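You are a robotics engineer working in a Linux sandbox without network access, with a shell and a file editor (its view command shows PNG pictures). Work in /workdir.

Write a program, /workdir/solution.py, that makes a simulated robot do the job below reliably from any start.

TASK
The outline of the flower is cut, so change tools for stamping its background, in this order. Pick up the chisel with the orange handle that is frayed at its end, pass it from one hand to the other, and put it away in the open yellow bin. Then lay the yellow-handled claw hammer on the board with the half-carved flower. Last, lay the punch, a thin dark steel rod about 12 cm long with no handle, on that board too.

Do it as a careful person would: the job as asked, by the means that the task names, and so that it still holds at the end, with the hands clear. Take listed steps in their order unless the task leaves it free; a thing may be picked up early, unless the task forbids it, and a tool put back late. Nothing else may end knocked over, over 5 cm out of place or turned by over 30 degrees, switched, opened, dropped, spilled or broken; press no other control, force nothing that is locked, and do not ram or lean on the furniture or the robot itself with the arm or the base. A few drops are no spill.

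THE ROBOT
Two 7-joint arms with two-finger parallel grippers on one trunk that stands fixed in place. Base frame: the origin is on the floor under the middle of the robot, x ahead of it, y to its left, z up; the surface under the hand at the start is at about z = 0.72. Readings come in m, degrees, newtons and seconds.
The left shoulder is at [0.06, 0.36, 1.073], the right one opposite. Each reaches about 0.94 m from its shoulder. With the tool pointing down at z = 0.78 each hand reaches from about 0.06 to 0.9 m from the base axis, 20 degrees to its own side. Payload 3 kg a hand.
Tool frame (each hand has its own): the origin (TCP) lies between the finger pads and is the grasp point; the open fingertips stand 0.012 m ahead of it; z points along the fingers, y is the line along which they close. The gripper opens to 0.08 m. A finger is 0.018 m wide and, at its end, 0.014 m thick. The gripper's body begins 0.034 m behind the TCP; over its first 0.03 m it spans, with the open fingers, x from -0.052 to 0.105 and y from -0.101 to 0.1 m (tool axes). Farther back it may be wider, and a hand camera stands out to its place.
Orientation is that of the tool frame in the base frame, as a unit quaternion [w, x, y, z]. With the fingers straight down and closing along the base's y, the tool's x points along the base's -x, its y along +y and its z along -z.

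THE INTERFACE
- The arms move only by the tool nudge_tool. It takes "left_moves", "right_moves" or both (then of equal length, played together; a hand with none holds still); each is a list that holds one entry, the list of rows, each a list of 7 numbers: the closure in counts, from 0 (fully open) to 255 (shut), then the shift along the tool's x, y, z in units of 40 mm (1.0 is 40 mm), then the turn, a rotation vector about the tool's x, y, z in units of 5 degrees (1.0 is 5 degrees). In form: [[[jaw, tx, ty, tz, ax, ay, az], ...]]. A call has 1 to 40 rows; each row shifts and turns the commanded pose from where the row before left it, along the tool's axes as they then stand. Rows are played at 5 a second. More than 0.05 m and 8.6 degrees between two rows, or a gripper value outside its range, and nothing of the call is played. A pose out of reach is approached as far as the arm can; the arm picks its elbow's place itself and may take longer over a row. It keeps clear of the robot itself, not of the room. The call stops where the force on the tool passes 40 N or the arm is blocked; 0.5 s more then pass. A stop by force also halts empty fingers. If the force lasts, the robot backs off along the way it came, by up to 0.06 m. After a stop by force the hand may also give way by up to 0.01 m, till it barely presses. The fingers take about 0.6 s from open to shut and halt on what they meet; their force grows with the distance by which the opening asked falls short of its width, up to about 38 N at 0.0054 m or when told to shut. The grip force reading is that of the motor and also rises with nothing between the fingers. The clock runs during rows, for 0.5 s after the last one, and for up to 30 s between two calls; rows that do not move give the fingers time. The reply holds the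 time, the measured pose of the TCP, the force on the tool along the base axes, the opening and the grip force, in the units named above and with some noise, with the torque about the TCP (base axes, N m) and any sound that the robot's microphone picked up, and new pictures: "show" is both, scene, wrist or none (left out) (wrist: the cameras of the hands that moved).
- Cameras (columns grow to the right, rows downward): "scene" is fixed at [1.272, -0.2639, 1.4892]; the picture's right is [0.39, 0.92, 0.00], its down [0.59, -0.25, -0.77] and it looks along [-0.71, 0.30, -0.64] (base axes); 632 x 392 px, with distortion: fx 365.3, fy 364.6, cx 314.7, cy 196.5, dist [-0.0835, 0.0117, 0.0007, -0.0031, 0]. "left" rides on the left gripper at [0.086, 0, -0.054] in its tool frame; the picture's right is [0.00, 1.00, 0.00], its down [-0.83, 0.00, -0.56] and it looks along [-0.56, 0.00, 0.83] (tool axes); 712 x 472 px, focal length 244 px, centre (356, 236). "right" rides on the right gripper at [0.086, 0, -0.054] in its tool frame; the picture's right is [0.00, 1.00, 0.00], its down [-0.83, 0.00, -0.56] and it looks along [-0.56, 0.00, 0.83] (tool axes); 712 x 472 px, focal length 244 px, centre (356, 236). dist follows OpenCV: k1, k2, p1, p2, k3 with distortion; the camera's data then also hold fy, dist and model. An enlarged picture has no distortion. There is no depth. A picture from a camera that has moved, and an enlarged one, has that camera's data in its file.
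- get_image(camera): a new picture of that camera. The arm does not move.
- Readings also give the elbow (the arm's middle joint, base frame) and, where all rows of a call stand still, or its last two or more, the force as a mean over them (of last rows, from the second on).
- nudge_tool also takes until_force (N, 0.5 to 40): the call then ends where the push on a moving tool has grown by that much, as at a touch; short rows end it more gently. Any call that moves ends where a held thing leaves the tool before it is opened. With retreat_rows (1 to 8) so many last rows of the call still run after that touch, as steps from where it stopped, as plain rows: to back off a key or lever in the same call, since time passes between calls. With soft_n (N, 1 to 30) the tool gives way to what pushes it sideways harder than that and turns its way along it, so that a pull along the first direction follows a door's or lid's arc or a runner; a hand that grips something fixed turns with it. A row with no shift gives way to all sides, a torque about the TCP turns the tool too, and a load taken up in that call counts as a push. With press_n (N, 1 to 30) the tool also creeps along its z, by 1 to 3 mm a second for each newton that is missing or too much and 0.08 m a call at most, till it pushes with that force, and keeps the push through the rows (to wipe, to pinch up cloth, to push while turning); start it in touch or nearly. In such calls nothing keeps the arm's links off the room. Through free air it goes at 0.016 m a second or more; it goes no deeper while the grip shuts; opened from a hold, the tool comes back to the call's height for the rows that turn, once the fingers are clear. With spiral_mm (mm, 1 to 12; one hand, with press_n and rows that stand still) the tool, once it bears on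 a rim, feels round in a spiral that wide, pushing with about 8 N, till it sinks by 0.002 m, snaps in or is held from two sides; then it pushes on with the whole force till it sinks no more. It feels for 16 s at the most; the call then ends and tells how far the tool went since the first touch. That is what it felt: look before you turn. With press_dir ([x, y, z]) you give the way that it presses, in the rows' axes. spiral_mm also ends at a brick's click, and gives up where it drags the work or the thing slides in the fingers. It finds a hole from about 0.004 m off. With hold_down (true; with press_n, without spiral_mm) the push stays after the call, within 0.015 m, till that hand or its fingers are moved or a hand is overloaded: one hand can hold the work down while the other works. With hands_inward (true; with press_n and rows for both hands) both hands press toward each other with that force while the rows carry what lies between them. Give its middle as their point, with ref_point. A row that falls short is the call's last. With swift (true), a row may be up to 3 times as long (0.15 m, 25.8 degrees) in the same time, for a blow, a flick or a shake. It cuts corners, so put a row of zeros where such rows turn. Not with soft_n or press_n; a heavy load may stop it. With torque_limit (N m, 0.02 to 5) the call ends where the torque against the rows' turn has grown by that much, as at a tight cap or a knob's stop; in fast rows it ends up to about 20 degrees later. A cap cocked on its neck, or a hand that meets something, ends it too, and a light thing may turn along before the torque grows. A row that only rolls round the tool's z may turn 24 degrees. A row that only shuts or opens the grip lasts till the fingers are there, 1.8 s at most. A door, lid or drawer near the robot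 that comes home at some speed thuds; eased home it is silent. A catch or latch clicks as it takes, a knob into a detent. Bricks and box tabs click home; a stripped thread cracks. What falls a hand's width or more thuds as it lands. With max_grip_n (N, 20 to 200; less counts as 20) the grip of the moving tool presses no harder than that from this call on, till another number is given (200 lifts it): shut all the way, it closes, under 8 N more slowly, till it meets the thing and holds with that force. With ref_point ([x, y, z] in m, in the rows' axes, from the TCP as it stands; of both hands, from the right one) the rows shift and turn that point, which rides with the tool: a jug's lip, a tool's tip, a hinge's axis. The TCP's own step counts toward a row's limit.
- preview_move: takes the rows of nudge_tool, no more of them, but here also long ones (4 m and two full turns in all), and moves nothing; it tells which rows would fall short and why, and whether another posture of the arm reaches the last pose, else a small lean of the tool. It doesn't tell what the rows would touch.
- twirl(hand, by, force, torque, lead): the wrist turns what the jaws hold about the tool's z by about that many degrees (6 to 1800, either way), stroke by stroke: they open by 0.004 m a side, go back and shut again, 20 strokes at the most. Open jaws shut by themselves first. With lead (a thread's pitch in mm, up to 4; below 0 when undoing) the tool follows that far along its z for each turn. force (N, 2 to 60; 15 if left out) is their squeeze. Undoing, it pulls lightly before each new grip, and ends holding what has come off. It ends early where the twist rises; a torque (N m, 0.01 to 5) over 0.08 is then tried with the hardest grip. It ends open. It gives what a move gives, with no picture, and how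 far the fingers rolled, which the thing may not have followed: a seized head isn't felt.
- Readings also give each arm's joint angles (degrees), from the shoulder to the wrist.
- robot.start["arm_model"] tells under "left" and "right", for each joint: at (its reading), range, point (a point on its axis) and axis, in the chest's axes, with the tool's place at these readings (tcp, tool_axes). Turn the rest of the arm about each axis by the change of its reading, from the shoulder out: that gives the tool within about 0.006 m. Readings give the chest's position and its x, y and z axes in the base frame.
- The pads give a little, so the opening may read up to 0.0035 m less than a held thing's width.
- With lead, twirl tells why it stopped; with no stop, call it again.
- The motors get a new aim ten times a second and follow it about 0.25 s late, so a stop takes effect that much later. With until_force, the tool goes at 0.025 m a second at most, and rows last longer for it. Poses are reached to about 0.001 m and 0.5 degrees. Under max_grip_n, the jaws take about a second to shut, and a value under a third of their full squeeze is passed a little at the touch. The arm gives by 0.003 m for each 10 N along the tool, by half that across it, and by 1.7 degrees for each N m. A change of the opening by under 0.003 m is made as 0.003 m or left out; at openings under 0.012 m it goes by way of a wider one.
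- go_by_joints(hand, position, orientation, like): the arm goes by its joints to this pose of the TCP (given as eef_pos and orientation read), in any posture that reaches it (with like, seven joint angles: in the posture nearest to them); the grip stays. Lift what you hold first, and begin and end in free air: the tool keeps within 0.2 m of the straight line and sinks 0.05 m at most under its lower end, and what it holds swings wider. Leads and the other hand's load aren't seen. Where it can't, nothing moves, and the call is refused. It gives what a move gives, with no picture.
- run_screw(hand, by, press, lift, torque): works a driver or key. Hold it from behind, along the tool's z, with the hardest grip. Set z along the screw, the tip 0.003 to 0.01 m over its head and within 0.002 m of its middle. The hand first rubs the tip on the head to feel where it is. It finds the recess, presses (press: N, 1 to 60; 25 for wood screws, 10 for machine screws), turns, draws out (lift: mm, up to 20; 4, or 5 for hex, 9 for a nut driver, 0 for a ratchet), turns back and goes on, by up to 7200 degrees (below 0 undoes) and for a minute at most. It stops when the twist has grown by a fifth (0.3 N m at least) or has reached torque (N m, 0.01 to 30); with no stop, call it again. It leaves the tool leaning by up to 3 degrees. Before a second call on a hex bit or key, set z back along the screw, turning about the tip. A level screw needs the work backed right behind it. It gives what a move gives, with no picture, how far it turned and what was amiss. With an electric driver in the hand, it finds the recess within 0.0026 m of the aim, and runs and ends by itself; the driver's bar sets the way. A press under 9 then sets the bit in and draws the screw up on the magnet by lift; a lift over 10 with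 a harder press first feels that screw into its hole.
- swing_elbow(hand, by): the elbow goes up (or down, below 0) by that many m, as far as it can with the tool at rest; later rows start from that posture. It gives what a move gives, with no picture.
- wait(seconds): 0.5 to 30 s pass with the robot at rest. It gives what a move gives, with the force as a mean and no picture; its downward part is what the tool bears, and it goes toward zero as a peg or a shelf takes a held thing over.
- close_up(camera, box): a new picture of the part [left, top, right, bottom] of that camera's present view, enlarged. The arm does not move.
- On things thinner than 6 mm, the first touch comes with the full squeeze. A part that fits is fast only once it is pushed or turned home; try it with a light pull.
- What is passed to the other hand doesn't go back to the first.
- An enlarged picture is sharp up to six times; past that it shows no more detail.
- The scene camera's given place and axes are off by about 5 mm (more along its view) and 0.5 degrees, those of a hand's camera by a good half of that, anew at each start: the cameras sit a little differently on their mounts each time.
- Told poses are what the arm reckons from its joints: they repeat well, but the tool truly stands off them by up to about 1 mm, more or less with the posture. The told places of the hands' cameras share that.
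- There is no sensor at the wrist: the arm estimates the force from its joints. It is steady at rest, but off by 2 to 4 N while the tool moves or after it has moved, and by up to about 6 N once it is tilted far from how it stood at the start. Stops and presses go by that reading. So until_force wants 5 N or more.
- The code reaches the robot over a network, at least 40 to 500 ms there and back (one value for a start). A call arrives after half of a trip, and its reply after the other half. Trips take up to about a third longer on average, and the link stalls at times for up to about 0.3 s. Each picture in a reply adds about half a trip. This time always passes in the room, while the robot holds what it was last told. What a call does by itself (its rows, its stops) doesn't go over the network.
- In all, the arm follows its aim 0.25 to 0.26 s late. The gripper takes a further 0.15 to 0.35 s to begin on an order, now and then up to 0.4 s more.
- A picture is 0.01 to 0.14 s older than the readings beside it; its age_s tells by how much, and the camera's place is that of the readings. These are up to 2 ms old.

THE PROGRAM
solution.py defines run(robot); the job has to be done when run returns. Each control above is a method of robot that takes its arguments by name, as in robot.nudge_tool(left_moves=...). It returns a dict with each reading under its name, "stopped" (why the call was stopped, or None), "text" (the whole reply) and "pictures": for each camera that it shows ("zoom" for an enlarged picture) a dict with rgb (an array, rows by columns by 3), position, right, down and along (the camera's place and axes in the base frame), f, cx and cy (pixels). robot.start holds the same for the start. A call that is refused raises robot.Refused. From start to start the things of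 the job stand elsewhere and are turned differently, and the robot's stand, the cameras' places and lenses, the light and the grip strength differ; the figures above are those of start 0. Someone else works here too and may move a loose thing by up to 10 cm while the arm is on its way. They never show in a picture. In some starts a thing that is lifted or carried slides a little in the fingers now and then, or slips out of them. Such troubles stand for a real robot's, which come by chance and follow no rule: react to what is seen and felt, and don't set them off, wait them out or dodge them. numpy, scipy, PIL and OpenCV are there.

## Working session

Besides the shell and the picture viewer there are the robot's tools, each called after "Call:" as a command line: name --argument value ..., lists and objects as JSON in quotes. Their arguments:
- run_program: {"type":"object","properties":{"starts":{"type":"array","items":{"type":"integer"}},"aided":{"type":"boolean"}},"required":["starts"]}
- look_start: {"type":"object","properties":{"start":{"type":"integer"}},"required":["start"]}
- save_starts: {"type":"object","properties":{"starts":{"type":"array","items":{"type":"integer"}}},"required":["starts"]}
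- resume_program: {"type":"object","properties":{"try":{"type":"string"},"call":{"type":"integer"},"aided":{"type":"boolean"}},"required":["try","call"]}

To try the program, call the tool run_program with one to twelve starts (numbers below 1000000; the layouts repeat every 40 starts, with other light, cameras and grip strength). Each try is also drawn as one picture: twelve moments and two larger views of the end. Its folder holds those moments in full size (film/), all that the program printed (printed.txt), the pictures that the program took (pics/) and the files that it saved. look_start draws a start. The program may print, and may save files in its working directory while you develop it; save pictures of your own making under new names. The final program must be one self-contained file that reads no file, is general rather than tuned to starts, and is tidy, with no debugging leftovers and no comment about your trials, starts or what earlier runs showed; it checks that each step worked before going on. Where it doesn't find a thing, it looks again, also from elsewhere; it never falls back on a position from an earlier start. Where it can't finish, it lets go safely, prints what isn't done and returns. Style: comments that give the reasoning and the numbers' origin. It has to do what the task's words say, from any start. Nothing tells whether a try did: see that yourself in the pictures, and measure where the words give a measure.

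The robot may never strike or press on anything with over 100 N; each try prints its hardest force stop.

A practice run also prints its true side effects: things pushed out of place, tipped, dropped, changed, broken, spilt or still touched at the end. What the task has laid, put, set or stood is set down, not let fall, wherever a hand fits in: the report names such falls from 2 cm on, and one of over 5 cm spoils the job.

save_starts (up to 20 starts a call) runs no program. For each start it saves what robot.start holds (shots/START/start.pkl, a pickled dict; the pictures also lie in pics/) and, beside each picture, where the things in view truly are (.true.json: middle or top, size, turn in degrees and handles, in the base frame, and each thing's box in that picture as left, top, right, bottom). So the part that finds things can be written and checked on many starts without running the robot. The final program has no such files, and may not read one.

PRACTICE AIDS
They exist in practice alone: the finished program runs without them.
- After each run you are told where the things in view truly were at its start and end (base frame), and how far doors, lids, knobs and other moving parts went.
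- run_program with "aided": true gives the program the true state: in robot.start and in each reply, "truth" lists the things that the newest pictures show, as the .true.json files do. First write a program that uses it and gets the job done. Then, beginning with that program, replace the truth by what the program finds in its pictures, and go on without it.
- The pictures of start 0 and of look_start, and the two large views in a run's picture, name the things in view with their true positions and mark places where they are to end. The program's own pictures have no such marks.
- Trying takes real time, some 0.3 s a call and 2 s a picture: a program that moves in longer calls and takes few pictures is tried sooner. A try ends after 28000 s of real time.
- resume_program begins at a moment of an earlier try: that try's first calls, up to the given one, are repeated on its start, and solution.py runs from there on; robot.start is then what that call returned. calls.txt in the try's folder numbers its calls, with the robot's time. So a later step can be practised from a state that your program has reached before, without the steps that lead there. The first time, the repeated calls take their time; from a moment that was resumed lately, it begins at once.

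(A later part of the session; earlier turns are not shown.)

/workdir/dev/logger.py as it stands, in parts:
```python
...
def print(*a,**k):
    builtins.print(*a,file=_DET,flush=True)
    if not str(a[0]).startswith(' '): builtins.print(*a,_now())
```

```bash
cd /workdir && cat src/50_plan.py
```

```text
# ---------------------------------------------------------------------------
# Choosing grips, places and routes
# ---------------------------------------------------------------------------
# Every choice is made by listing the options and adding up costs. What is out
# of reach or would collide costs infinity, so the weights only rank safe
# options: about 1 for a slight drawback, such as a grip 30 degrees askew, and
# about 4 for having no margin left.

# How a tool may be taken: at which stations (the first is the best), with which
# pitches, how far askew (shutting turns the tool into line), and whether the
# camera may be on the side that the tool's axis points to. The first station is
# where the tool balances, or the blade's end; pitches and skews are in degrees.
Style = namedtuple("Style", "stations pitches skews either_way")
BY_HANDLE = Style([-0.04, -0.05], [15, 25, 5], [0, 10, 20, 30, 42], False)
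BY_BLADE = Style([0.078], [25, 33, 15, 5, -8], [0, 10, 20, 30, 42], False)
BY_NECK = Style([-0.08, -0.088, -0.068], [0, -8, 8, 16, 24], [0, 8, 16], True)
BY_SHANK = Style([0, -0.022, 0.022, -0.042, 0.042], [0, -10, 10, -20, 20, 30, 37, 44],
                 [0, 15, 30, 42, 54], True)
BY_WRAPPER = Style([0], [0, -10, 10, -20, 20, 30], [0], True)

Grip = namedtuple("Grip", "hand pose hold opening cost")
Drag = namedtuple("Drag", "hand pose closing shift cost")

# The cost of sweeping other things along: more than that of a drag that only brings
# the tool nearer and has to be followed by another.
SWEEPING = 150


def deepest(width):
    """The most depth at which a round thing is still pinched, rather than squeezed out.

    The fingertips then meet it 0.4 of its radius, or 24 degrees, above its middle.
    """
    return TIP + 0.2 * width


def shortfall(gap, wanted):
    """A cost that is zero at the wanted gap and one at no gap."""
    return np.maximum(1 - gap / wanted, 0) ** 2


class Planner:
    """Knows where the bin and the board are, and keeps the arms clear."""

    def __init__(self, hands):
        self.hands = hands
        self.bin = self.board = None

    def other(self, hand):
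        return next(h for h in self.hands if h is not hand)

    def support(self, xy):
        """Height of what lies under points: the bench, the board or the bin's floor."""
        z = np.full(np.shape(xy)[:-1], TABLE)
        for place, size, top in ((self.board, (BOARD_LENGTH, BOARD_WIDTH), BOARD_TOP),
                                 (self.bin, (BIN_LENGTH, BIN_WIDTH), BIN_FLOOR)):
            if place is not None:
                z[(2 * np.abs(to_local(xy, place)) < size).all(-1)] = top
        return z

    def ground_under(self, poses, opening):
        """The highest support under the fingertips, with 0.003 m to spare all round."""
        half = np.broadcast_to(opening, len(poses))[:, None] / 2
        x, side, y = grid([-0.012, 0.012], [-1, 1], [-0.003, 0.017]).T
        return self.support(hand_points(poses, x, side * (half + y), TIP)).max(1)

    def overlap(self, tool, poses, in_bin=False):
        """How deep a tool at poses would be in the bin's walls or in the board's edge.

        The bin is so light that a tool which swings against it sends it sliding. So
        its outside counts threefold, and from 0.008 m off: that far its place may err.
        """
        points, radii = points_on(poses, tool.spheres), tool.spheres[:, 2]
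        off_bin = (np.abs(to_local(points, self.bin)) - [BIN_LENGTH / 2, BIN_WIDTH / 2]).max(-1)
        off_board = (np.abs(to_local(points, self.board))
                     - [BOARD_LENGTH / 2, BOARD_WIDTH / 2]).max(-1)
        walls = radii + off_bin if in_bin else 3 * (radii + 0.008 - off_bin)
        edge = (radii - off_board) * (points[..., 2] < BOARD_TOP)
        return np.maximum(walls * (points[..., 2] < BIN_RIM), edge).max(-1, initial=0)

    def in_bin(self, pose):
        return gap_to_bin(pose[:3], self.bin) < 0

    def clearance(self, hand, q, poses, load=None, alone=False):
        """Least gap of arm, fingers and load to the bin, the bench and the other arm."""
        centres, radii = hand.arm.body(q), hand.arm.spheres[:, 3]
        gap = (centres[..., 2] - radii).min(1) - TABLE
        if not alone:
            arm = self.other(hand).arm
            others = arm.body(self.other(hand).q[None])[0, arm.outline]
            apart = np.linalg.norm(centres[:, hand.arm.outline, None] - others, axis=-1)
            apart -= radii[hand.arm.outline, None] + arm.spheres[arm.outline, 3]
            gap = np.minimum(gap, apart.min((1, 2)) - 0.02)
        if self.bin is not None:
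            parts = [(centres, radii), (finger_points(poses, 0.05), 0.012)]
            if load:
                tool, hold = load
                parts.append((points_on(held_pose(poses, hold), tool.spheres), tool.spheres[:, 2]))
                swung = np.linspace(0, tool.hang(hold) - 0.015, 6)[:, None] * [0, 0, -1]
                parts.append((poses[:, None, :3] + swung, 0.015))
            for points, radius in parts:
                gap = np.minimum(gap, (gap_to_bin(points, self.bin) - radius).min(1))
        return gap

    def rate(self, hand, poses, load=None, alone=True):
        """Cost of poses for a hand: infinite out of reach or in collision."""
        q, reached = hand.arm.postures(poses)
        gap = self.clearance(hand, q, poses, load, alone)
        to_end = np.minimum(q - hand.arm.limits[:, 0], hand.arm.limits[:, 1] - q).min(1)
        # The arm is straight at 27 degrees of the elbow's joint.
        cost = (4 * shortfall(gap, 0.03) + 2 * shortfall(to_end, 20 * DEG)
                + 2 * shortfall(q[:, 3] - 27 * DEG, 25 * DEG))
        for pose in hand.failed:
            cost += 3 * (np.abs(poses - pose) < [0.03, 0.03, 0.12, 12 * DEG, 7 * DEG]).all(1)
        return np.where(reached & (gap > 0.004), cost, np.inf)

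    def risk(self, poses, tool, hold):
        """How likely a load is to be lost if it falls from a hand at poses, from 0 to 1.

        It may bounce off the bench, which surely reaches as near as the bin and the
        board do. And only the chisel, once passed, may fall into the bin.
        """
        corners = grid([-0.5, 0.5], [-0.5, 0.5])
        edge = min(to_world(corners * (box.length, box.width), place)[:, 0].min()
                   for box, place in ((BIN, self.bin), (BOARD, self.board)))
        weight = points_on(held_pose(poses, hold), np.array([[tool.balance, 0]]))[..., 0, :]
        aside = gap_to_bin(at_height(weight, TABLE), self.bin)
        off_bench = shortfall(np.maximum(weight[..., 0] - edge, 0), 0.22)
        if tool is CHISEL and hold.station > 0:
            return off_bench * np.clip(1 + aside / 0.05, 0, 1)
        return np.maximum(off_bench, shortfall(np.maximum(aside, 0), 0.08))

    def route(self, hand, goals, costs, ends=None, alone=False):
        """The way to the best goal that the arm can follow from its present posture.

        The hand goes up, across and down, no higher than it must, and from the
        goal on to its end pose, if there is one. Far out, a leaning hand cannot
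        turn all round; it is then drawn in to 0.5 m from the shoulder and turned
        there, upright. Returns the goal's index and the way.
        """
        load = (hand.load, hand.hold) if hand.load else None
        ends = goals if ends is None else ends
        order = np.argsort(costs)[:np.isfinite(costs).sum()]
        now = self.clearance(hand, hand.q[None], hand.pose[None], load, alone)[0]
        for first, drawn_in in grid(range(0, min(len(order), 48), 8), [0, 1]):
            index, rise, bend = grid(order[first:first + 8], [0, 0.05, 0.1, 0.15, 0.2, 0.28],
                                     [0, -0.25, 0.25] if load else [0]).T
            index = index.astype(int)
            start = np.tile(hand.pose, (len(index), 1))
            up, over = (at_height(poses, np.maximum(poses[:, 2], hand.carry_height + rise))
                        for poses in (start, goals[index]))
            halfway = shifted((up + over) / 2, bend[:, None] * (over - up)[:, [1, 0]] * [-1, 1])
            between = [halfway.copy(), halfway.copy()]
            if drawn_in:
                shoulder = hand.arm.shoulder[:2]
                for poses, beside in zip(between, (up, over)):
                    poses[:, :2] = shoulder + 0.5 * unit(halfway[:, :2] - shoulder)
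                    poses[:, 3:] = beside[:, 3:] * [1, 0]
            corners = np.array([start, up, *between, over, goals[index], ends[index]])
            counts = (4, 12, 12 * drawn_in, 12, 4, 4)
            path = np.vstack([np.linspace(a, b, count + 1)[1:]
                              for a, b, count in zip(corners, corners[1:], counts)])
            q, followed, gaps = np.tile(hand.q, (len(index), 1)), True, np.zeros(path.shape[:2])
            for step, poses in enumerate(path):
                q, reached = hand.arm.solve(poses, q, 12)
                followed = followed & reached
                gaps[step] = self.clearance(hand, q, poses, load, alone)
            clear = followed & (gaps.min(0) > min(0.003, now - 0.002)) & (gaps[-1] > 0.003)
            cost = (costs[index] + 2 * rise + np.abs(bend) + 4 * shortfall(gaps[4:-8].min(0), 0.03)
                    + 2 * shortfall(gaps[-8:].min(0), 0.02))
            if load:
                cost += 8 * self.risk(path, *load).mean(0)
            if clear.any():
                best = np.where(clear, cost, np.inf).argmin()
                way = corners[range(6) if bend[best] or drawn_in else [0, 1, 4, 5], best]
                moves = np.abs(np.diff(way, axis=0)).max(1) > 1e-6
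                return index[best], way[1:][moves] if moves.any() else way[-1:]
        raise Setback(f"no clear way for the {hand.name} hand")

    def grips(self, hand, tool, pose, style, clutter):
        """All the ways for a hand to take a tool that is at pose, the best first.

        0.012 m of play on either side covers the camera's error several times;
        where there is no room for that, half of it has to do. A steep tool is seen
        almost end on, which adds up to 0.015 m along the line of sight.
        """
        if np.linalg.norm(pose[:2] - hand.arm.shoulder[:2]) > REACH + np.abs(style.stations).max():
            return []
        skews = np.unique(np.outer([-1, 1], style.skews)) * DEG
        station, pitch, skew, turns, play = grid(
            style.stations, np.array(style.pitches) * DEG, skews,
            np.arange(-2, 2, 1 if style.either_way else 2), [0.012, 0.006]).T
        yaw = (pose[3] + skew) % (2 * np.pi) + turns * np.pi
        yaw = np.where(yaw > 2 * np.pi, yaw - 4 * np.pi, yaw)
        width = np.array([tool.width_at(s) for s in station])
        span = width + 2 * (play + 0.015 * np.sin(pose[4]) ** 2)
        opening = np.minimum(span / np.cos(skew) + 0.018 * np.abs(np.tan(skew)), FULL_OPENING)
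        on_axis = np.column_stack([pose[:3] + station[:, None] * axis_of(pose), yaw, pitch])
        # The pads' middle goes on the axis, unless a fingertip's lower corner
        # would then come within 0.002 m of what is under it.
        ground = self.ground_under(on_axis, opening)
        least = (ground + 0.002 + 0.008 * np.abs(np.sin(pitch)) - on_axis[:, 2]) / np.cos(pitch)
        depth = np.maximum(PAD, least + TIP)
        poses = backed_off(on_axis, depth[:, None])
        dip = np.where(turns % 2, np.pi - pose[4], pose[4]) - pitch
        cost = (self.rate(hand, poses) + 15 * np.abs(station - style.stations[0])
                + (skew / (30 * DEG)) ** 2 + 0.7 * (pitch / (25 * DEG) - style.pitches[0] / 25) ** 2
                + 0.1 * np.abs(yaw - hand.pose[3]) + 1.5 * (play < 0.012)
                + 4 * (depth > TIP + 0.002)
                + 3 * clutter(finger_points(poses, opening)[:, :2]).sum(1))
        # Turning into line, the tool must not shove the bin, the board or other things.
        turning = np.linspace(held_pose(poses - skew[:, None] * [0, 0, 0, 1, 0],
                                        Hold(station, depth, dip)),
                              held_pose(poses, Hold(station, depth, dip)), 4)
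        before, after = self.overlap(tool, turning[[0, -1]], self.in_bin(pose))
        cost += np.where(after < before + 0.01, 200 * after, np.inf)
        cost += 20 * np.abs(skew) * clutter(points_on(turning[1:], tool.spheres)).max((0, 2))
        # Well askew, a finger meets the tool with its edge, and a leaning one with the upper.
        edge = 0.009 * np.abs(np.sin(pitch)) * (np.abs(skew) > 20 * DEG)
        cost[depth + edge > deepest(width)] = np.inf
        if not style.either_way:
            cost[np.cos(dip) < 0] = np.inf
        return [Grip(hand, poses[i], Hold(station[i], depth[i], dip[i]), opening[i], cost[i])
                for i in np.argsort(cost)[:np.isfinite(cost).sum()]]

    def drags(self, hand, tool, pose, shifts, shift_costs, clutter):
        """Ways to draw a tool along by a fingertip on its back, the best first.

        The open hand's farther finger reaches 0.047 m past any grip, and by closing
        it can draw 0.03 m where the hand has no room to move. Next to the board's
        edge, it is set on just one half of the back.
        """
        off, aside, yaw, pitch, side = grid(
            [0, -0.025, 0.025, -0.048, 0.048], [0, -0.007, 0.007], np.arange(-200, 201, 10) * DEG,
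            np.array([0, -10, 10, -20, 20, 32, 44]) * DEG, [-1, 1]).T
        back = points_on(pose, np.column_stack([tool.balance + off, aside]))
        poses = raised(np.column_stack([back, yaw, pitch]), tool.width_at(tool.balance) / 2)
        ground = poses[:, 2] - 0.002
        # A leaning fingertip touches with its lower edge.
        edge, finger = -0.008 * np.sign(pitch)[:, None], side[:, None] * (FULL_OPENING / 2 + 0.007)
        poses[:, :3] = hand_points(poses, -edge, -finger, -TIP)[:, 0]
        cost = (self.rate(hand, poses) + 40 * np.abs(off) + 150 * np.abs(aside) + np.abs(pitch)
                + 0.1 * np.abs(yaw - hand.pose[3]))
        tips = finger_points(poses, FULL_OPENING)[:, :2]
        cost[self.ground_under(poses, FULL_OPENING) > ground] = np.inf
        best = np.argsort(cost + SWEEPING * clutter(tips).max(1))[:100]
        index, shift, closes = grid(best, np.arange(len(shifts)), [0, 1]).T
        closing = 0.03 * closes
        moves = shifts[shift] + (closing * side[index])[:, None] * across(yaw[index])
        moves[np.linalg.norm(moves, axis=1) < 0.015] = 0
        ends = shifted(poses[index], moves)
        closed, moved = (finger_points(at, FULL_OPENING - 2 * closing)[:, :2]
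                         for at in (poses[index], ends))
        swept = np.vstack([np.linspace(tips[index], closed, 4), np.linspace(closed, moved, 12)])
        cost = (cost[index] + shift_costs[shift] + self.rate(hand, ends) + 0.3 * closes
                + SWEEPING * clutter(swept).max((0, 2)))
        cost[self.ground_under(ends, FULL_OPENING - 2 * closing) > ground[index]] = np.inf
        return [Drag(hand, poses[index[i]], closing[i], moves[i], cost[i])
                for i in np.argsort(cost)[:np.isfinite(cost).sum()]]

    def shifts(self, hands, tool, pose, style, clutter):
        """Shifts that may bring a tool to where one of hands can take it, and their costs.

        One that does not yet do so counts by how near it brings the tool to an arm.
        """
        far, angle = grid([0.03, 0.06, 0.1], np.arange(8) * 45 * DEG + pose[3]).T
        shifts, costs = far[:, None] * heading(angle), []
        for shift in shifts:
            moved = shifted(pose, shift)
            swept = points_on(np.linspace(pose, moved, 11), tool.spheres)
            blocked = (self.support(swept) > swept[..., 2]) | (gap_to_bin(swept, self.bin) < 0.005)
            cost = min(min([grip.cost for grip in self.grips(hand, tool, moved, style, clutter)]
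                           + [20 + 100 * np.linalg.norm(moved[:2] - hand.arm.shoulder[:2])])
                       for hand in hands)
            costs.append(np.inf if blocked[1:].sum(1).max() > blocked[0].sum()
                         else cost + 30 * np.linalg.norm(shift) + SWEEPING * clutter(swept).max())
        return shifts, np.array(costs)

    def board_places(self, hand, tool, hold, beside=None):
        """Hand poses that lay a tool on the board, and their costs.

        beside is the pose of the hammer, if it lies there already.
        """
        if tool is HAMMER:
            spots = grid([-0.015, 0, 0.015], [-0.02, -0.01, 0, 0.01, 0.02],
                         np.add.outer([0, 180], [-8, -4, 0, 4, 8]).ravel() * DEG)
        else:
            spots = grid(np.linspace(-0.12, 0.12, 9), np.linspace(-0.064, 0.064, 17),
                         np.arange(0, 360, 10) * DEG)
        lying = tool.lying(np.column_stack([to_world(spots[:, :2], self.board),
                                            self.board[2] + spots[:, 2]]), BOARD_TOP)
        poses = holding_pose(lying, hold)
        margin = board_margin(tool, lying, self.board)
        cost = np.where(margin > 0.008, 4 * shortfall(margin, 0.03), np.inf)
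        # The hammer's handle goes to one side and the punch to the other: the far one,
        # away from the bench's edge, unless an arm could hardly get across to there.
        punch_side = np.sign(across(self.board[2])[0] * (0.68 - np.linalg.norm(self.board[:2])))
        if tool is HAMMER:
            butt = points_on(lying, np.array([[0.1, 0]]))[:, 0]
            cost += 15 * punch_side * to_local(butt, self.board)[:, 1]
        elif beside is not None:
            cost -= 5 * punch_side * spots[:, 1]
            poses, lying, cost = (values[np.isfinite(cost)] for values in (poses, lying, cost))
            parts = np.concatenate([points_on(lying, tool.spheres), finger_points(poses, 0.024),
                                    low_corners(poses)], 1)
            apart = np.linalg.norm(parts[:, :, None] - points_on(beside, HAMMER.spheres), axis=-1)
            gap = (apart - HAMMER.spheres[:, 2]).min((1, 2)) - 0.008
            cost += np.where(gap > 0.003, 4 * shortfall(gap, 0.025), np.inf)
        poses, source = windings(poses[np.isfinite(cost)])
        cost = cost[np.isfinite(cost)][source]
        return poses, cost + self.rate(hand, poses, (tool, hold))

    def bin_ways(self, hand, hold):
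        """Ways that lay the chisel into the bin, each from over its rim, and their costs.

        The hand is wider than the bin, so at the end its body stays 0.002 m over
        the rim and the chisel slopes down to its butt on the floor. It is only
        0.012 m shorter than the floor, so it lies a little across. The tip is
        better at the closed end: at the other one it could catch on the low wall.
        """
        ways, costs = [], []
        slopes = np.linspace(10, 50, 161) * DEG
        # The butt is to bear when the fingers open, so the flattest dip counts that the
        # chisel may have: a picture errs by 8 degrees, but it cannot have swung upward.
        turned = hold._replace(dip=max(min(hold.dip + 8 * DEG, hand.first_dip), BIN_DIP))
        for askew, end in grid(np.array([-21, -16, -10, 10, 16, 21]) * DEG, [0, np.pi]):
            yaw = self.bin[2] + end + askew
            butt = to_world([0 if end else -0.006, 0], self.bin) - 0.09 * heading(yaw)
            lasts = holding_pose(on_its_butt(butt, yaw, slopes), turned)
            palm = lasts[:, 2] + PALM * np.cos(lasts[:, 4]) - 0.018 * np.abs(np.sin(lasts[:, 4]))
            way = [lasts[np.argmax(palm > BIN_RIM + 0.002)]]
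            if hold.dip < -50 * DEG:
                # Upright, it would jam. The hand leans it to 50 degrees with the butt
                # just off the floor; from there on the floor turns it in the fingers.
                leaning = on_its_butt(butt + 0.025 * heading(yaw), yaw,
                                      np.linspace(-hold.dip, 50 * DEG, 5))
                way[:0] = raised(holding_pose(leaning, hold), 0.004)
            way = np.array([at_height(way[0], BIN_RIM + CHISEL.hang(hold) + 0.025), *way])
            for winding in (0, 2 * np.pi):
                way[:, 3] = yaw % (2 * np.pi) - winding
                ways.append(way.copy())
                costs.append(1.0 * (not end) + abs(abs(askew) - 16 * DEG) / (10 * DEG))
        ways = np.array(ways)
        # Rated from a little higher, since the fingers do belong into the bin.
        rates = self.rate(hand, raised(ways, 0.06).reshape(-1, 5)).reshape(len(ways), -1)
        return ways, costs + rates.max(1)

    def meeting(self, giver, taker):
        """Poses of the giving hand that offer the chisel upright, and their costs.

        They lie low, away from the bin and past the board's middle, so that a chisel
        that slips stays on the bench and within reach.
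        """
        side = taker.arm.side
        chisel = grid([0.54, 0.6, 0.66, 0.72], side * np.array([-0.24, -0.18, -0.12, -0.06, 0]),
                      [0.92, 0.95], side * np.array([60, 90, 120]) * DEG, [HANGING.dip])
        giving, taking = holding_pose(chisel, giver.hold), taking_poses(chisel)
        taking = self.rate(taker, raised(taking, 0.06).reshape(-1, 5)).reshape(len(chisel), -1)
        cost = (self.rate(giver, giving) + taking.min(1) + 5 * chisel[:, 2]
                + 2 * np.linalg.norm(giving[:, :2] - giver.pose[:2], axis=1)
                + 4 * shortfall(gap_to_bin(at_height(giving[:, :3], TABLE), self.bin), 0.3)
                + 2 * np.linalg.norm(giving[:, :2] - self.bin[:2], axis=1)
                + shortfall(giving[:, 0] - self.board[0], 0.08)
                + 0.5 * np.abs(giving[:, 3] - giver.pose[3]))
        return giving, cost

    def viewpoints(self, hand, target, distance):
        """Poses whose camera looks down on a point from about that distance."""
        yaw, pitch, lean, far = grid(np.arange(-180, 181, 30) * DEG, np.array([0, 15, 30]) * DEG,
                                     np.array([0, 15, 30]) * DEG, [1, 1.25]).T
        # The camera looks 34 degrees off the tool's z; the fingers come in at 50.
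        lean = np.minimum(lean, 36 * DEG - pitch)
        sight = np.column_stack([heading(yaw) * np.sin(lean)[:, None], -np.cos(lean)])
        camera = target - distance * far[:, None] * sight
        poses = np.column_stack([camera, yaw, pitch])
        poses[:, :3] -= tool_axes(poses) @ CAMERA
        cost = (self.rate(hand, poses) + 0.5 * np.abs(yaw - hand.pose[3]) + 2 * (far - 1)
                + np.linalg.norm(poses[:, :3] - hand.pose[:3], axis=1)
                + (lean / (35 * DEG)) ** 2 + ((lean + pitch - 25 * DEG) / (35 * DEG)) ** 2)
        if self.bin is not None and gap_to_bin(target, self.bin) > 0:
            line = np.linspace(target + [0, 0, 0.03], camera, 12, axis=1)
            cost += 3 * shortfall(np.maximum(gap_to_bin(line[:, 2:], self.bin).min(1), 0), 0.06)
        return poses, np.where(poses[:, 2] >= CARRY + 0.02, cost, np.inf)

    def side_steps(self, view, target):
        """Poses 0.08 m from that of a view, best across its picture and toward the target.

        The hand does not turn, so that errors of the camera's mount cancel in depth.
        """
        hand, turns = view.hand, np.arange(8) * 45 * DEG
        steps = 0.08 * across(hand.pose[3] + turns)
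        poses = shifted(hand.pose, steps)
        return poses, (self.rate(hand, poses) + np.abs(np.sin(turns))
                       + 10 * np.linalg.norm(view.origin[:2] + steps - target, axis=1))


# The chisel is passed and carried hanging from the end of its blade. That way
# it cannot swing round, and its tip stays 0.01 m short of the hand's body.
HANGING = Hold(station=0.078, depth=PAD, dip=-90 * DEG)

# At this dip the chisel reaches the bin's floor from an upright hand, which gets the
# lowest. Its middle then sinks by 0.044 m as it is let go, and by 0.048 m at no dip.
BIN_DIP = -22 * DEG


def on_its_butt(xy, yaw, slopes):
    """Poses of the chisel with its butt, 0.035 m across, on the bin's floor at xy."""
    z = BIN_FLOOR + 0.0155 * np.cos(slopes) + 0.0085 * np.sin(slopes)
    poses = np.column_stack(np.broadcast_arrays(*xy, z, yaw, -slopes))
    poses[:, :3] += 0.097 * axis_of(poses)
    return poses


def taking_poses(chisel):
    """Poses that take the blade from above, closing across the giver's fingers.

    Only in that direction can the chisel have turned in them, so that is where
    the taker needs its whole opening.
    """
    poses = np.repeat(chisel[..., None, :], 4, -2)
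    poses[..., :3] += HANGING.station * axis_of(poses) + [0, 0, HANGING.depth]
    poses[..., 3] = poses[..., 3] % np.pi + np.array([-1.5, -0.5, 0.5, 1.5]) * np.pi
    poses[..., 4] = 0
    return poses


def backed_off(poses, by):
    """The poses, drawn back along the fingers."""
    poses = np.array(poses)
    poses[..., :3] -= by * tool_axes(poses)[..., 2]
    return poses
```

```bash
cd /workdir && ls runs/046_start462/pics | grep png | tr '\n' ' '; ls runs/046_start462/film; cat dev/mp.py; cat dev/exp.sh; cat dev/overbin.py; cat tmp/xsw.py
```

```text
000_left.png 000_right.png 000_scene.png 002_left.png 004_left.png 007_right.png 009_right.png 012_right.png 014_right.png 018_right.png 020_right.png 026_right.png 035_right.png 048_left.png 050_left.png 063_left.png 065_left.png 082_left.png 084_left.png 088_right.png 090_right.png 102_right.png 104_right.png 117_right.png 119_right.png 124_left.png 126_left.png 132_left.png 134_left.png 143_left.png 145_left.png 149_right.png 151_right.png 155_right.png 157_right.png 166_left.png 168_left.png 173_right.png 175_right.png 181_right.png 189_right.png 191_left.png 193_left.png 197_left.png 199_left.png 202_left.png 204_left.png 206_left.png 208_left.png 219_left.png 221_left.png 225_left.png 227_left.png 238_right.png 240_right.png 243_right.png 245_right.png 252_right.png 259_right.png 261_right.png 263_right.png 266_right.png 268_right.png 281_right.png 283_right.png 00_0s.png
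01_53s.png
02_81s.png
03_101s.png
04_134s.png
05_179s.png
06_228s.png
07_298s.png
08_359s.png
09_421s.png
10_542s.png
11_633s.png
import sys,cv2,numpy as np,glob
ims=[]
for a in sys.argv[1:]:
    run,k=a.split(':'); f=glob.glob(f"/workdir/runs/{run.replace('_','_start')}/pics/{k}_*.png")[0]
    im=cv2.resize(cv2.imread(f),(712,472)); cv2.putText(im,a,(5,18),0,0.55,(255,255,255),2); ims.append(im)
n=2 if len(ims)<=4 else 3
while len(ims)%n: ims.append(0*ims[0])
m=np.vstack([np.hstack(ims[i:i+n]) for i in range(0,len(ims),n)])
cv2.imwrite('/workdir/tmp/m.png',m if n==2 else cv2.resize(m,None,fx=0.8,fy=0.8,interpolation=cv2.INTER_AREA))
#!/bin/bash
# exp.sh file : logging build with _run() replaced by the experiment
cd /workdir
cat src/[0-6]*.py dev/logger.py $1 > solution.py
python3 -m py_compile solution.py && wc -l solution.py
import sys,glob,json,numpy as np,subprocess
out=[]
for a in sys.argv[1:]:
    run,x,y=a.split(','); b=np.array([float(x),float(y),0.73]); best=None
    for f in sorted(glob.glob(f"/workdir/runs/{run.replace('_','_start')}/pics/*_left.json")):
        p=json.load(open(f)); d=b-np.array(p['position']); k=f.split('/')[-1][:3]
        if int(k)>20 and np.hypot(*d[:2])<0.075 and d@p['along']/np.linalg.norm(d)>0.8: best=k
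    out.append(f'{run}:{best}')
print(out); subprocess.run(['python3','/workdir/dev/mp.py',*out])
def _run(robot):
    job = Job(robot)
    job.persist(job.survey)
    print('seen at', job.sweet)
    b = job.plan.bin
    home = HOMES[0] if abs(b[0] - 0.517) < 0.01 and abs(b[1] - 0.32) < 0.01 else HOMES[1]
    job.sweet = SWEET.lying([*home, 140 * DEG], TABLE)
    job.leads[SWEET] = [job.sweet[:2]]
    print('tidy', job.persist(job.tidy_up))
    print(_T['wrapped sweet'])
    job.persist(job.clear_hands)
HOMES=[(0.771,0.002),(0.771,-0.048)]
```

```bash
cd /workdir && cat src/20_tools.py src/40_hand.py
```

```text
# ---------------------------------------------------------------------------
# The three tools
# ---------------------------------------------------------------------------
# A tool's pose is five numbers as well: its middle, the heading of its axis,
# and how far that axis dips. A station is a distance along the axis from the
# middle. A hold tells how a tool sits in a hand: the station between the
# pads, how far ahead of the TCP that is, and the tool's dip at zero pitch
# (near pi if the axis points to the camera's side).

Hold = namedtuple("Hold", "station depth dip")


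class Rod:
    """A rod with round ends: station and offset of both, their radii, its colour."""

    def __init__(self, start, end, radii, colour=None):
        self.start, self.end, self.radii, self.colour = start, end, radii, colour
        self.count = int(np.linalg.norm(np.subtract(end, start)) / 0.012) + 2


class Tool:
    """A tool as rods; the first is the one by which it is sought.

    It lies with its axis at height and dip, and balances at the station balance.
    """

    def __init__(self, name, rods, height, dip, balance, heavy_ends):
        self.name, self.rods, self.height, self.dip = name, rods, height, dip
        self.balance, self.heavy_ends = balance, heavy_ends
        self.spheres = np.vstack([np.linspace((*rod.start, rod.radii[0]), (*rod.end, rod.radii[1]),
                                              rod.count) for rod in rods])

    def lying(self, places, support):
        """Poses of the tool at rest at places (x, y, yaw)."""
        x, y, yaw = np.moveaxis(np.asarray(places), -1, 0)
        return np.stack(np.broadcast_arrays(x, y, support + self.height, yaw, self.dip), -1)

    def grounded(self, poses, support):
        """The poses, raised or lowered till the tool just touches what is under it."""
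        points = points_on(poses, self.spheres)
        sunk = (support(points) + self.spheres[:, 2] - points[..., 2]).max(-1)
        return at_height(poses, poses[..., 2] + sunk)

    def heavy_end(self, hold):
        """From the pads to the end that sinks if the tool swings round in them."""
        return max((end - hold.station for end in self.heavy_ends), key=abs)

    def hang(self, hold):
        """How far under the TCP that end then is."""
        return hold.depth + abs(self.heavy_end(hold))

    def width_at(self, station):
        on_axis = self.spheres[self.spheres[:, 1] == 0]
        return 2 * on_axis[np.abs(on_axis[:, 0] - station).argmin(), 2]


# Shapes as measured on the tools. The chisel rests on its handle, with the
# blade dipping a little. The hammer may lie on either cheek, so its claw is
# given to both sides. The punch is square and cannot roll.
CHISEL = Tool("chisel", [Rod((-0.08, 0), (-0.007, 0), (0.0152, 0.0125), "orange"),
                         Rod((-0.1, -0.008), (-0.1, 0.008), (0.007, 0.007), "fibre"),
                         Rod((0.012, 0), (0.1, 0), (0.005, 0.005), "blade")],
              height=0.0138, dip=3.2 * DEG, balance=-0.04, heavy_ends=[-0.1055])
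HAMMER = Tool("hammer", [Rod((-0.093, 0), (0.036, 0), (0.0135, 0.0135), "yellow"),
                         Rod((0.064, 0), (0.139, 0), (0.016, 0.016), "steel"),
                         Rod((-0.139, -0.045), (-0.139, 0.045), (0.013, 0.013), "steel"),
                         Rod((-0.13, 0.055), (-0.105, 0.062), (0.01, 0.01)),
                         Rod((-0.13, -0.055), (-0.105, -0.062), (0.01, 0.01))],
              height=0.014, dip=0.0, balance=-0.08, heavy_ends=[-0.1535])
PUNCH = Tool("punch", [Rod((-0.054, 0), (0.055, 0), (0.0055, 0.004), "steel")],
             height=0.005, dip=0.0, balance=0.0, heavy_ends=[-0.059, 0.059])

# The sweet is found and handled like a tool: a dark red wrapper with two yellow seams.
SWEET = Tool("sweet", [Rod((-0.007, 0), (0.007, 0), (0.011, 0.011), "wrapper"),
                       Rod((-0.021, -0.009), (-0.021, 0.009), (0.0035, 0.0035), "seam"),
                       Rod((0.021, -0.009), (0.021, 0.009), (0.0035, 0.0035), "seam")],
             height=0.006, dip=0.0, balance=0.0, heavy_ends=[-0.025, 0.025])


def axis_of(poses):
    return -tool_axes(poses)[..., 0]


def points_on(poses, local):
    """Points (station, offset) of a tool at each of poses."""
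    axes = tool_axes(poses)[..., None, :, :]
    return poses[..., None, :3] - local[:, :1] * axes[..., 0] + local[:, 1:2] * axes[..., 1]


def held_pose(hand_poses, hold):
    """Where a tool is that a hand holds."""
    station, depth, dip = (h[..., None] for h in np.broadcast_arrays(*hold))
    poses = np.concatenate([hand_poses[..., :3] + depth * tool_axes(hand_poses)[..., 2],
                            hand_poses[..., 3:] + dip * [0, 1]], -1)
    poses[..., :3] -= station * axis_of(poses)
    return poses


def holding_pose(poses, hold):
    """Where a hand must be for the tool that it holds to be at poses."""
    hand = np.array(poses, float)
    hand[..., :3] += hold.station * axis_of(hand)
    if np.cos(hold.dip) < 0:
        hand[..., 3] += np.pi
        hand[..., 4] = np.pi - hand[..., 4]
    hand[..., 4] = wrap(hand[..., 4] - hold.dip)
    hand[..., :3] -= hold.depth * tool_axes(hand)[..., 2]
    return hand


def windings(poses):
    """The poses with the wrist wound either way, and the row each one came from."""
    both = np.repeat(poses, 2, 0)
    both[:, 3] = both[:, 3] % (2 * np.pi) - np.tile([0, 2 * np.pi], len(poses))
    return both, np.repeat(np.arange(len(poses)), 2)


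def raised(poses, by):
    return poses + np.array([0, 0, by, 0, 0])


def shifted(poses, xy):
    return poses + np.asarray(xy) @ np.eye(2, 5)


def at_height(poses, z):
    poses = np.array(poses)
    poses[..., 2] = z
    return poses


def moved_along(poses, old, new):
    """Poses that keep their relation to a thing whose place changes from old to new."""
    poses = np.array(poses)
    poses[..., :2] = to_world(to_local(poses, old), new)
    poses[..., 3] += wrap(new[2] - old[2])
    return poses


def about_same(old, new):
    """Whether two places differ by no more than two looks at one thing may."""
    return np.linalg.norm(new[:2] - old[:2]) < 0.015 and abs(wrap(new[2] - old[2])) < 7 * DEG


def place_of(pose):
    """x, y and heading of a tool; past the upright, its axis points backward."""
    return np.array([*pose[:2], pose[3] + np.pi * (np.cos(pose[4]) < 0)])


def board_margin(tool, poses, board):
    """How far the tool's outline stays within the board's edges."""
    inside = [BOARD_LENGTH / 2, BOARD_WIDTH / 2] - np.abs(
        to_local(points_on(poses, tool.spheres), board))
    return (inside.min(-1) - tool.spheres[:, 2]).min(-1)


# ---------------------------------------------------------------------------
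# Moving a hand
# ---------------------------------------------------------------------------

# Shut on nothing, the fingers read under 0.0005 m; the blade's flat is 0.003 m.
EMPTY = 0.0008


class Hand:
    """One arm: its readings, its rows, its fingers and what they hold."""

    def __init__(self, robot, readings, name):
        self.robot, self.readings, self.name = robot, readings, name
        self.arm = Arm(robot.start, name)
        self.opening = FULL_OPENING
        self.load = self.hold = None
        self.mount = None       # how far the camera sits off its told place
        self.cast = None        # and its gains of red, green and blue
        self.first_dip = 0.0    # the dip of the hold as the load was taken
        self.taken_from = None  # a pose at which the load can be put back
        self.failed = []        # poses at which the hand was held up

    def reading(self, what):
        return np.array(self.readings[f"{self.name}_{what}"], float)

    @property
    def q(self):
        return np.radians(self.reading("joint angles"))

    @property
    def width(self):
        return float(self.reading("grip_width"))

    @property
    def axes(self):
        return Rotation.from_quat(np.roll(self.reading("orientation"), -1)).as_matrix()

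    @property
    def pose(self):
        """The five numbers; the joints about the vertical tell how yaw is wound."""
        axes, q = self.axes, self.q
        wound = self.arm.side * (q[6] - q[0] - q[2])
        yaw = wound + wrap(np.arctan2(-axes[0, 1], axes[1, 1]) - wound)
        return np.array([*self.reading("eef_pos"), yaw, np.arctan2(axes[2, 0], -axes[2, 2])])

    @property
    def carry_height(self):
        """High enough to clear the board by 0.02 m even with a load that has swung round."""
        return max(CARRY, BOARD_TOP + 0.022 + self.load.hang(self.hold)) if self.load else CARRY

    def picture(self):
        return self.robot.get_image(camera=self.name)["pictures"][self.name]

    def play(self, rows, **options):
        """Play rows of shifts and turns, 40 to a call; returns why they stopped, if they did."""
        jaw = 255 * (1 - self.opening / FULL_OPENING)
        rows = [[jaw, *map(float, row)] for row in rows]
        for first in range(0, len(rows), 40):
            before = self.pose
            try:
                self.readings.update(self.robot.nudge_tool(
                    **{f"{self.name}_moves": [rows[first:first + 40]]}, **options))
            except self.robot.Refused as refusal:
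                raise Setback(f"a move was refused: {refusal}") from None
            stopped = self.readings["stopped"]
            if stopped and "left the tool" in stopped:
                # The fingers need a moment to shut on nothing.
                self.readings.update(self.robot.wait(seconds=1))
            self.check_load(before)
            if stopped:
                return stopped
        return None

    def check_load(self, *passed):
        """Fingers that have shut on nothing have lost their load, here or at a pose passed."""
        if self.load and self.width < EMPTY:
            tool, self.load = self.load, None
            raise Slip(tool, [held_pose(pose, self.hold)[:2] for pose in (self.pose, *passed)])

    def move(self, way, step, turn, **options):
        """Go through the poses of way in straight lines, in rows of at most step and turn."""
        last, axes, rows = self.pose, self.axes, []
        for goal in way:
            change = goal - last
            count = int(max(np.linalg.norm(change[:3]) / step,
                            np.linalg.norm(change[3:]) / turn)) + 1
            for pose in np.linspace(last, goal, count + 1)[1:]:
                new = tool_axes(pose)
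                rows.append([*axes.T @ change[:3] / count / 0.04,
                             *Rotation.from_matrix(axes.T @ new).as_rotvec() / (5 * DEG)])
                axes = new
            # The arm lags by a row; a still one keeps it from cutting the corner.
            rows.append([0] * 6)
            last = goal
        return self.play(rows, **options)

    def go(self, *way):
        """A move through free air, which has to arrive; a load is carried more gently.

        Rows count from the last aim, and that lies beyond a hand which presses on
        something. A second move makes up for it.
        """
        pace = (0.03, 6.5 * DEG) if self.load else (0.04, 8 * DEG)  # limit: 0.05 m, 8.6 degrees
        stopped = self.move(way, *pace)
        if not stopped and np.linalg.norm(self.pose[:3] - way[-1][:3]) > 0.004:
            stopped = self.move(way[-1:], *pace)
        if stopped or np.linalg.norm(self.pose[:3] - way[-1][:3]) > 0.008:
            self.failed.append(way[-1])
            raise Setback(f"the {self.name} hand did not arrive: {stopped or 'out of reach'}")

    def feel(self, *way, force=7, creep=0.0):
        """A slow move that ends at a touch; tells whether there was one.

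        7 N is safely above the reading's drift. The arm stops 0.3 s late and
        yields 0.3 mm a newton, so a last stretch on which a hard touch is to be
        expected is crept at 0.0015 m a row: that adds only 8 N.
        """
        *way, goal = way
        back = [self.pose, *way][-1] - goal
        way.append(goal + back * min(1, creep / np.linalg.norm(back[:3])))
        return bool(self.move(way, 0.02, 4 * DEG, until_force=force)
                    or creep and self.move([goal], 0.0015, 1 * DEG, until_force=force))

    def open(self, opening):
        self.load, self.opening = None, float(min(opening, FULL_OPENING))
        self.play([[0] * 6] * 2)

    def take(self, tool, hold):
        self.load, self.hold, self.first_dip = tool, hold, hold.dip

    def shut(self, gently=False):
        """Shut with the least force or the full one, which the tools bear; returns the opening."""
        self.opening = 0.0
        self.play([[0] * 6] * 3, **({"max_grip_n": 20} if gently else {}))
        return self.width
```

View /workdir/runs/046_start462/film.png

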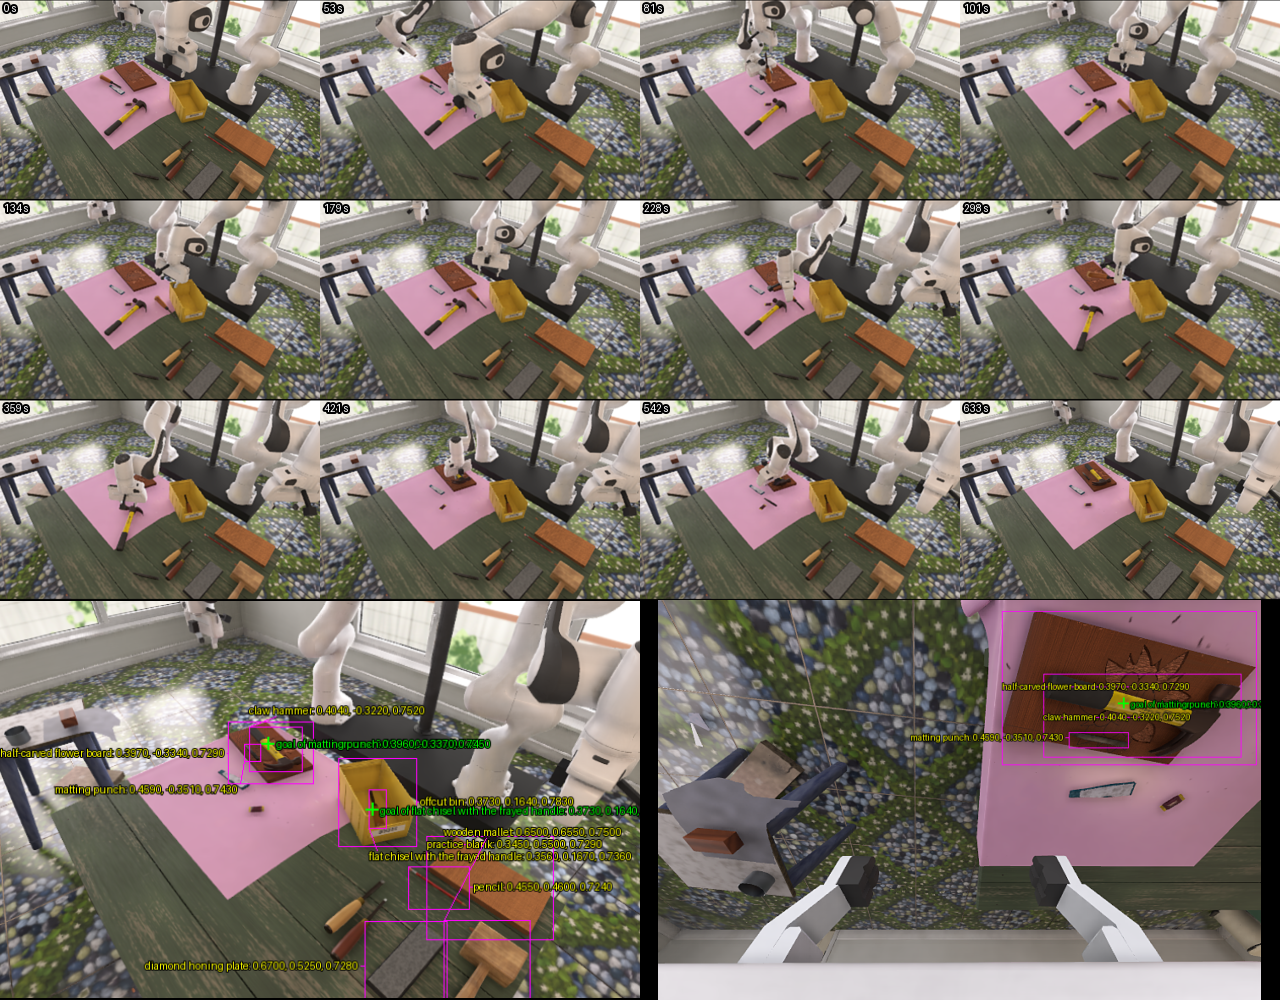

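```bash
cd /workdir && python3 - <<'E'
import cv2,numpy as np
a=[cv2.imread(f'runs/046_start462/film/{n}.png') for n in ('00_0s','05_179s','06_228s','07_298s','09_421s','11_633s')]
print(a[0].shape)
c=[cv2.resize(i[110:300,170:430],None,fx=2.2,fy=2.2,interpolation=cv2.INTER_CUBIC) for i in a]
cv2.imwrite('tmp/a.png',np.vstack([np.hstack(c[:3]),np.hstack(c[3:])]))
E
python3 dev/mp.py 046_462:007 046_462:009 046_462:261 046_462:263 046_462:268 046_462:283
```

```text
(400, 640, 3)
```

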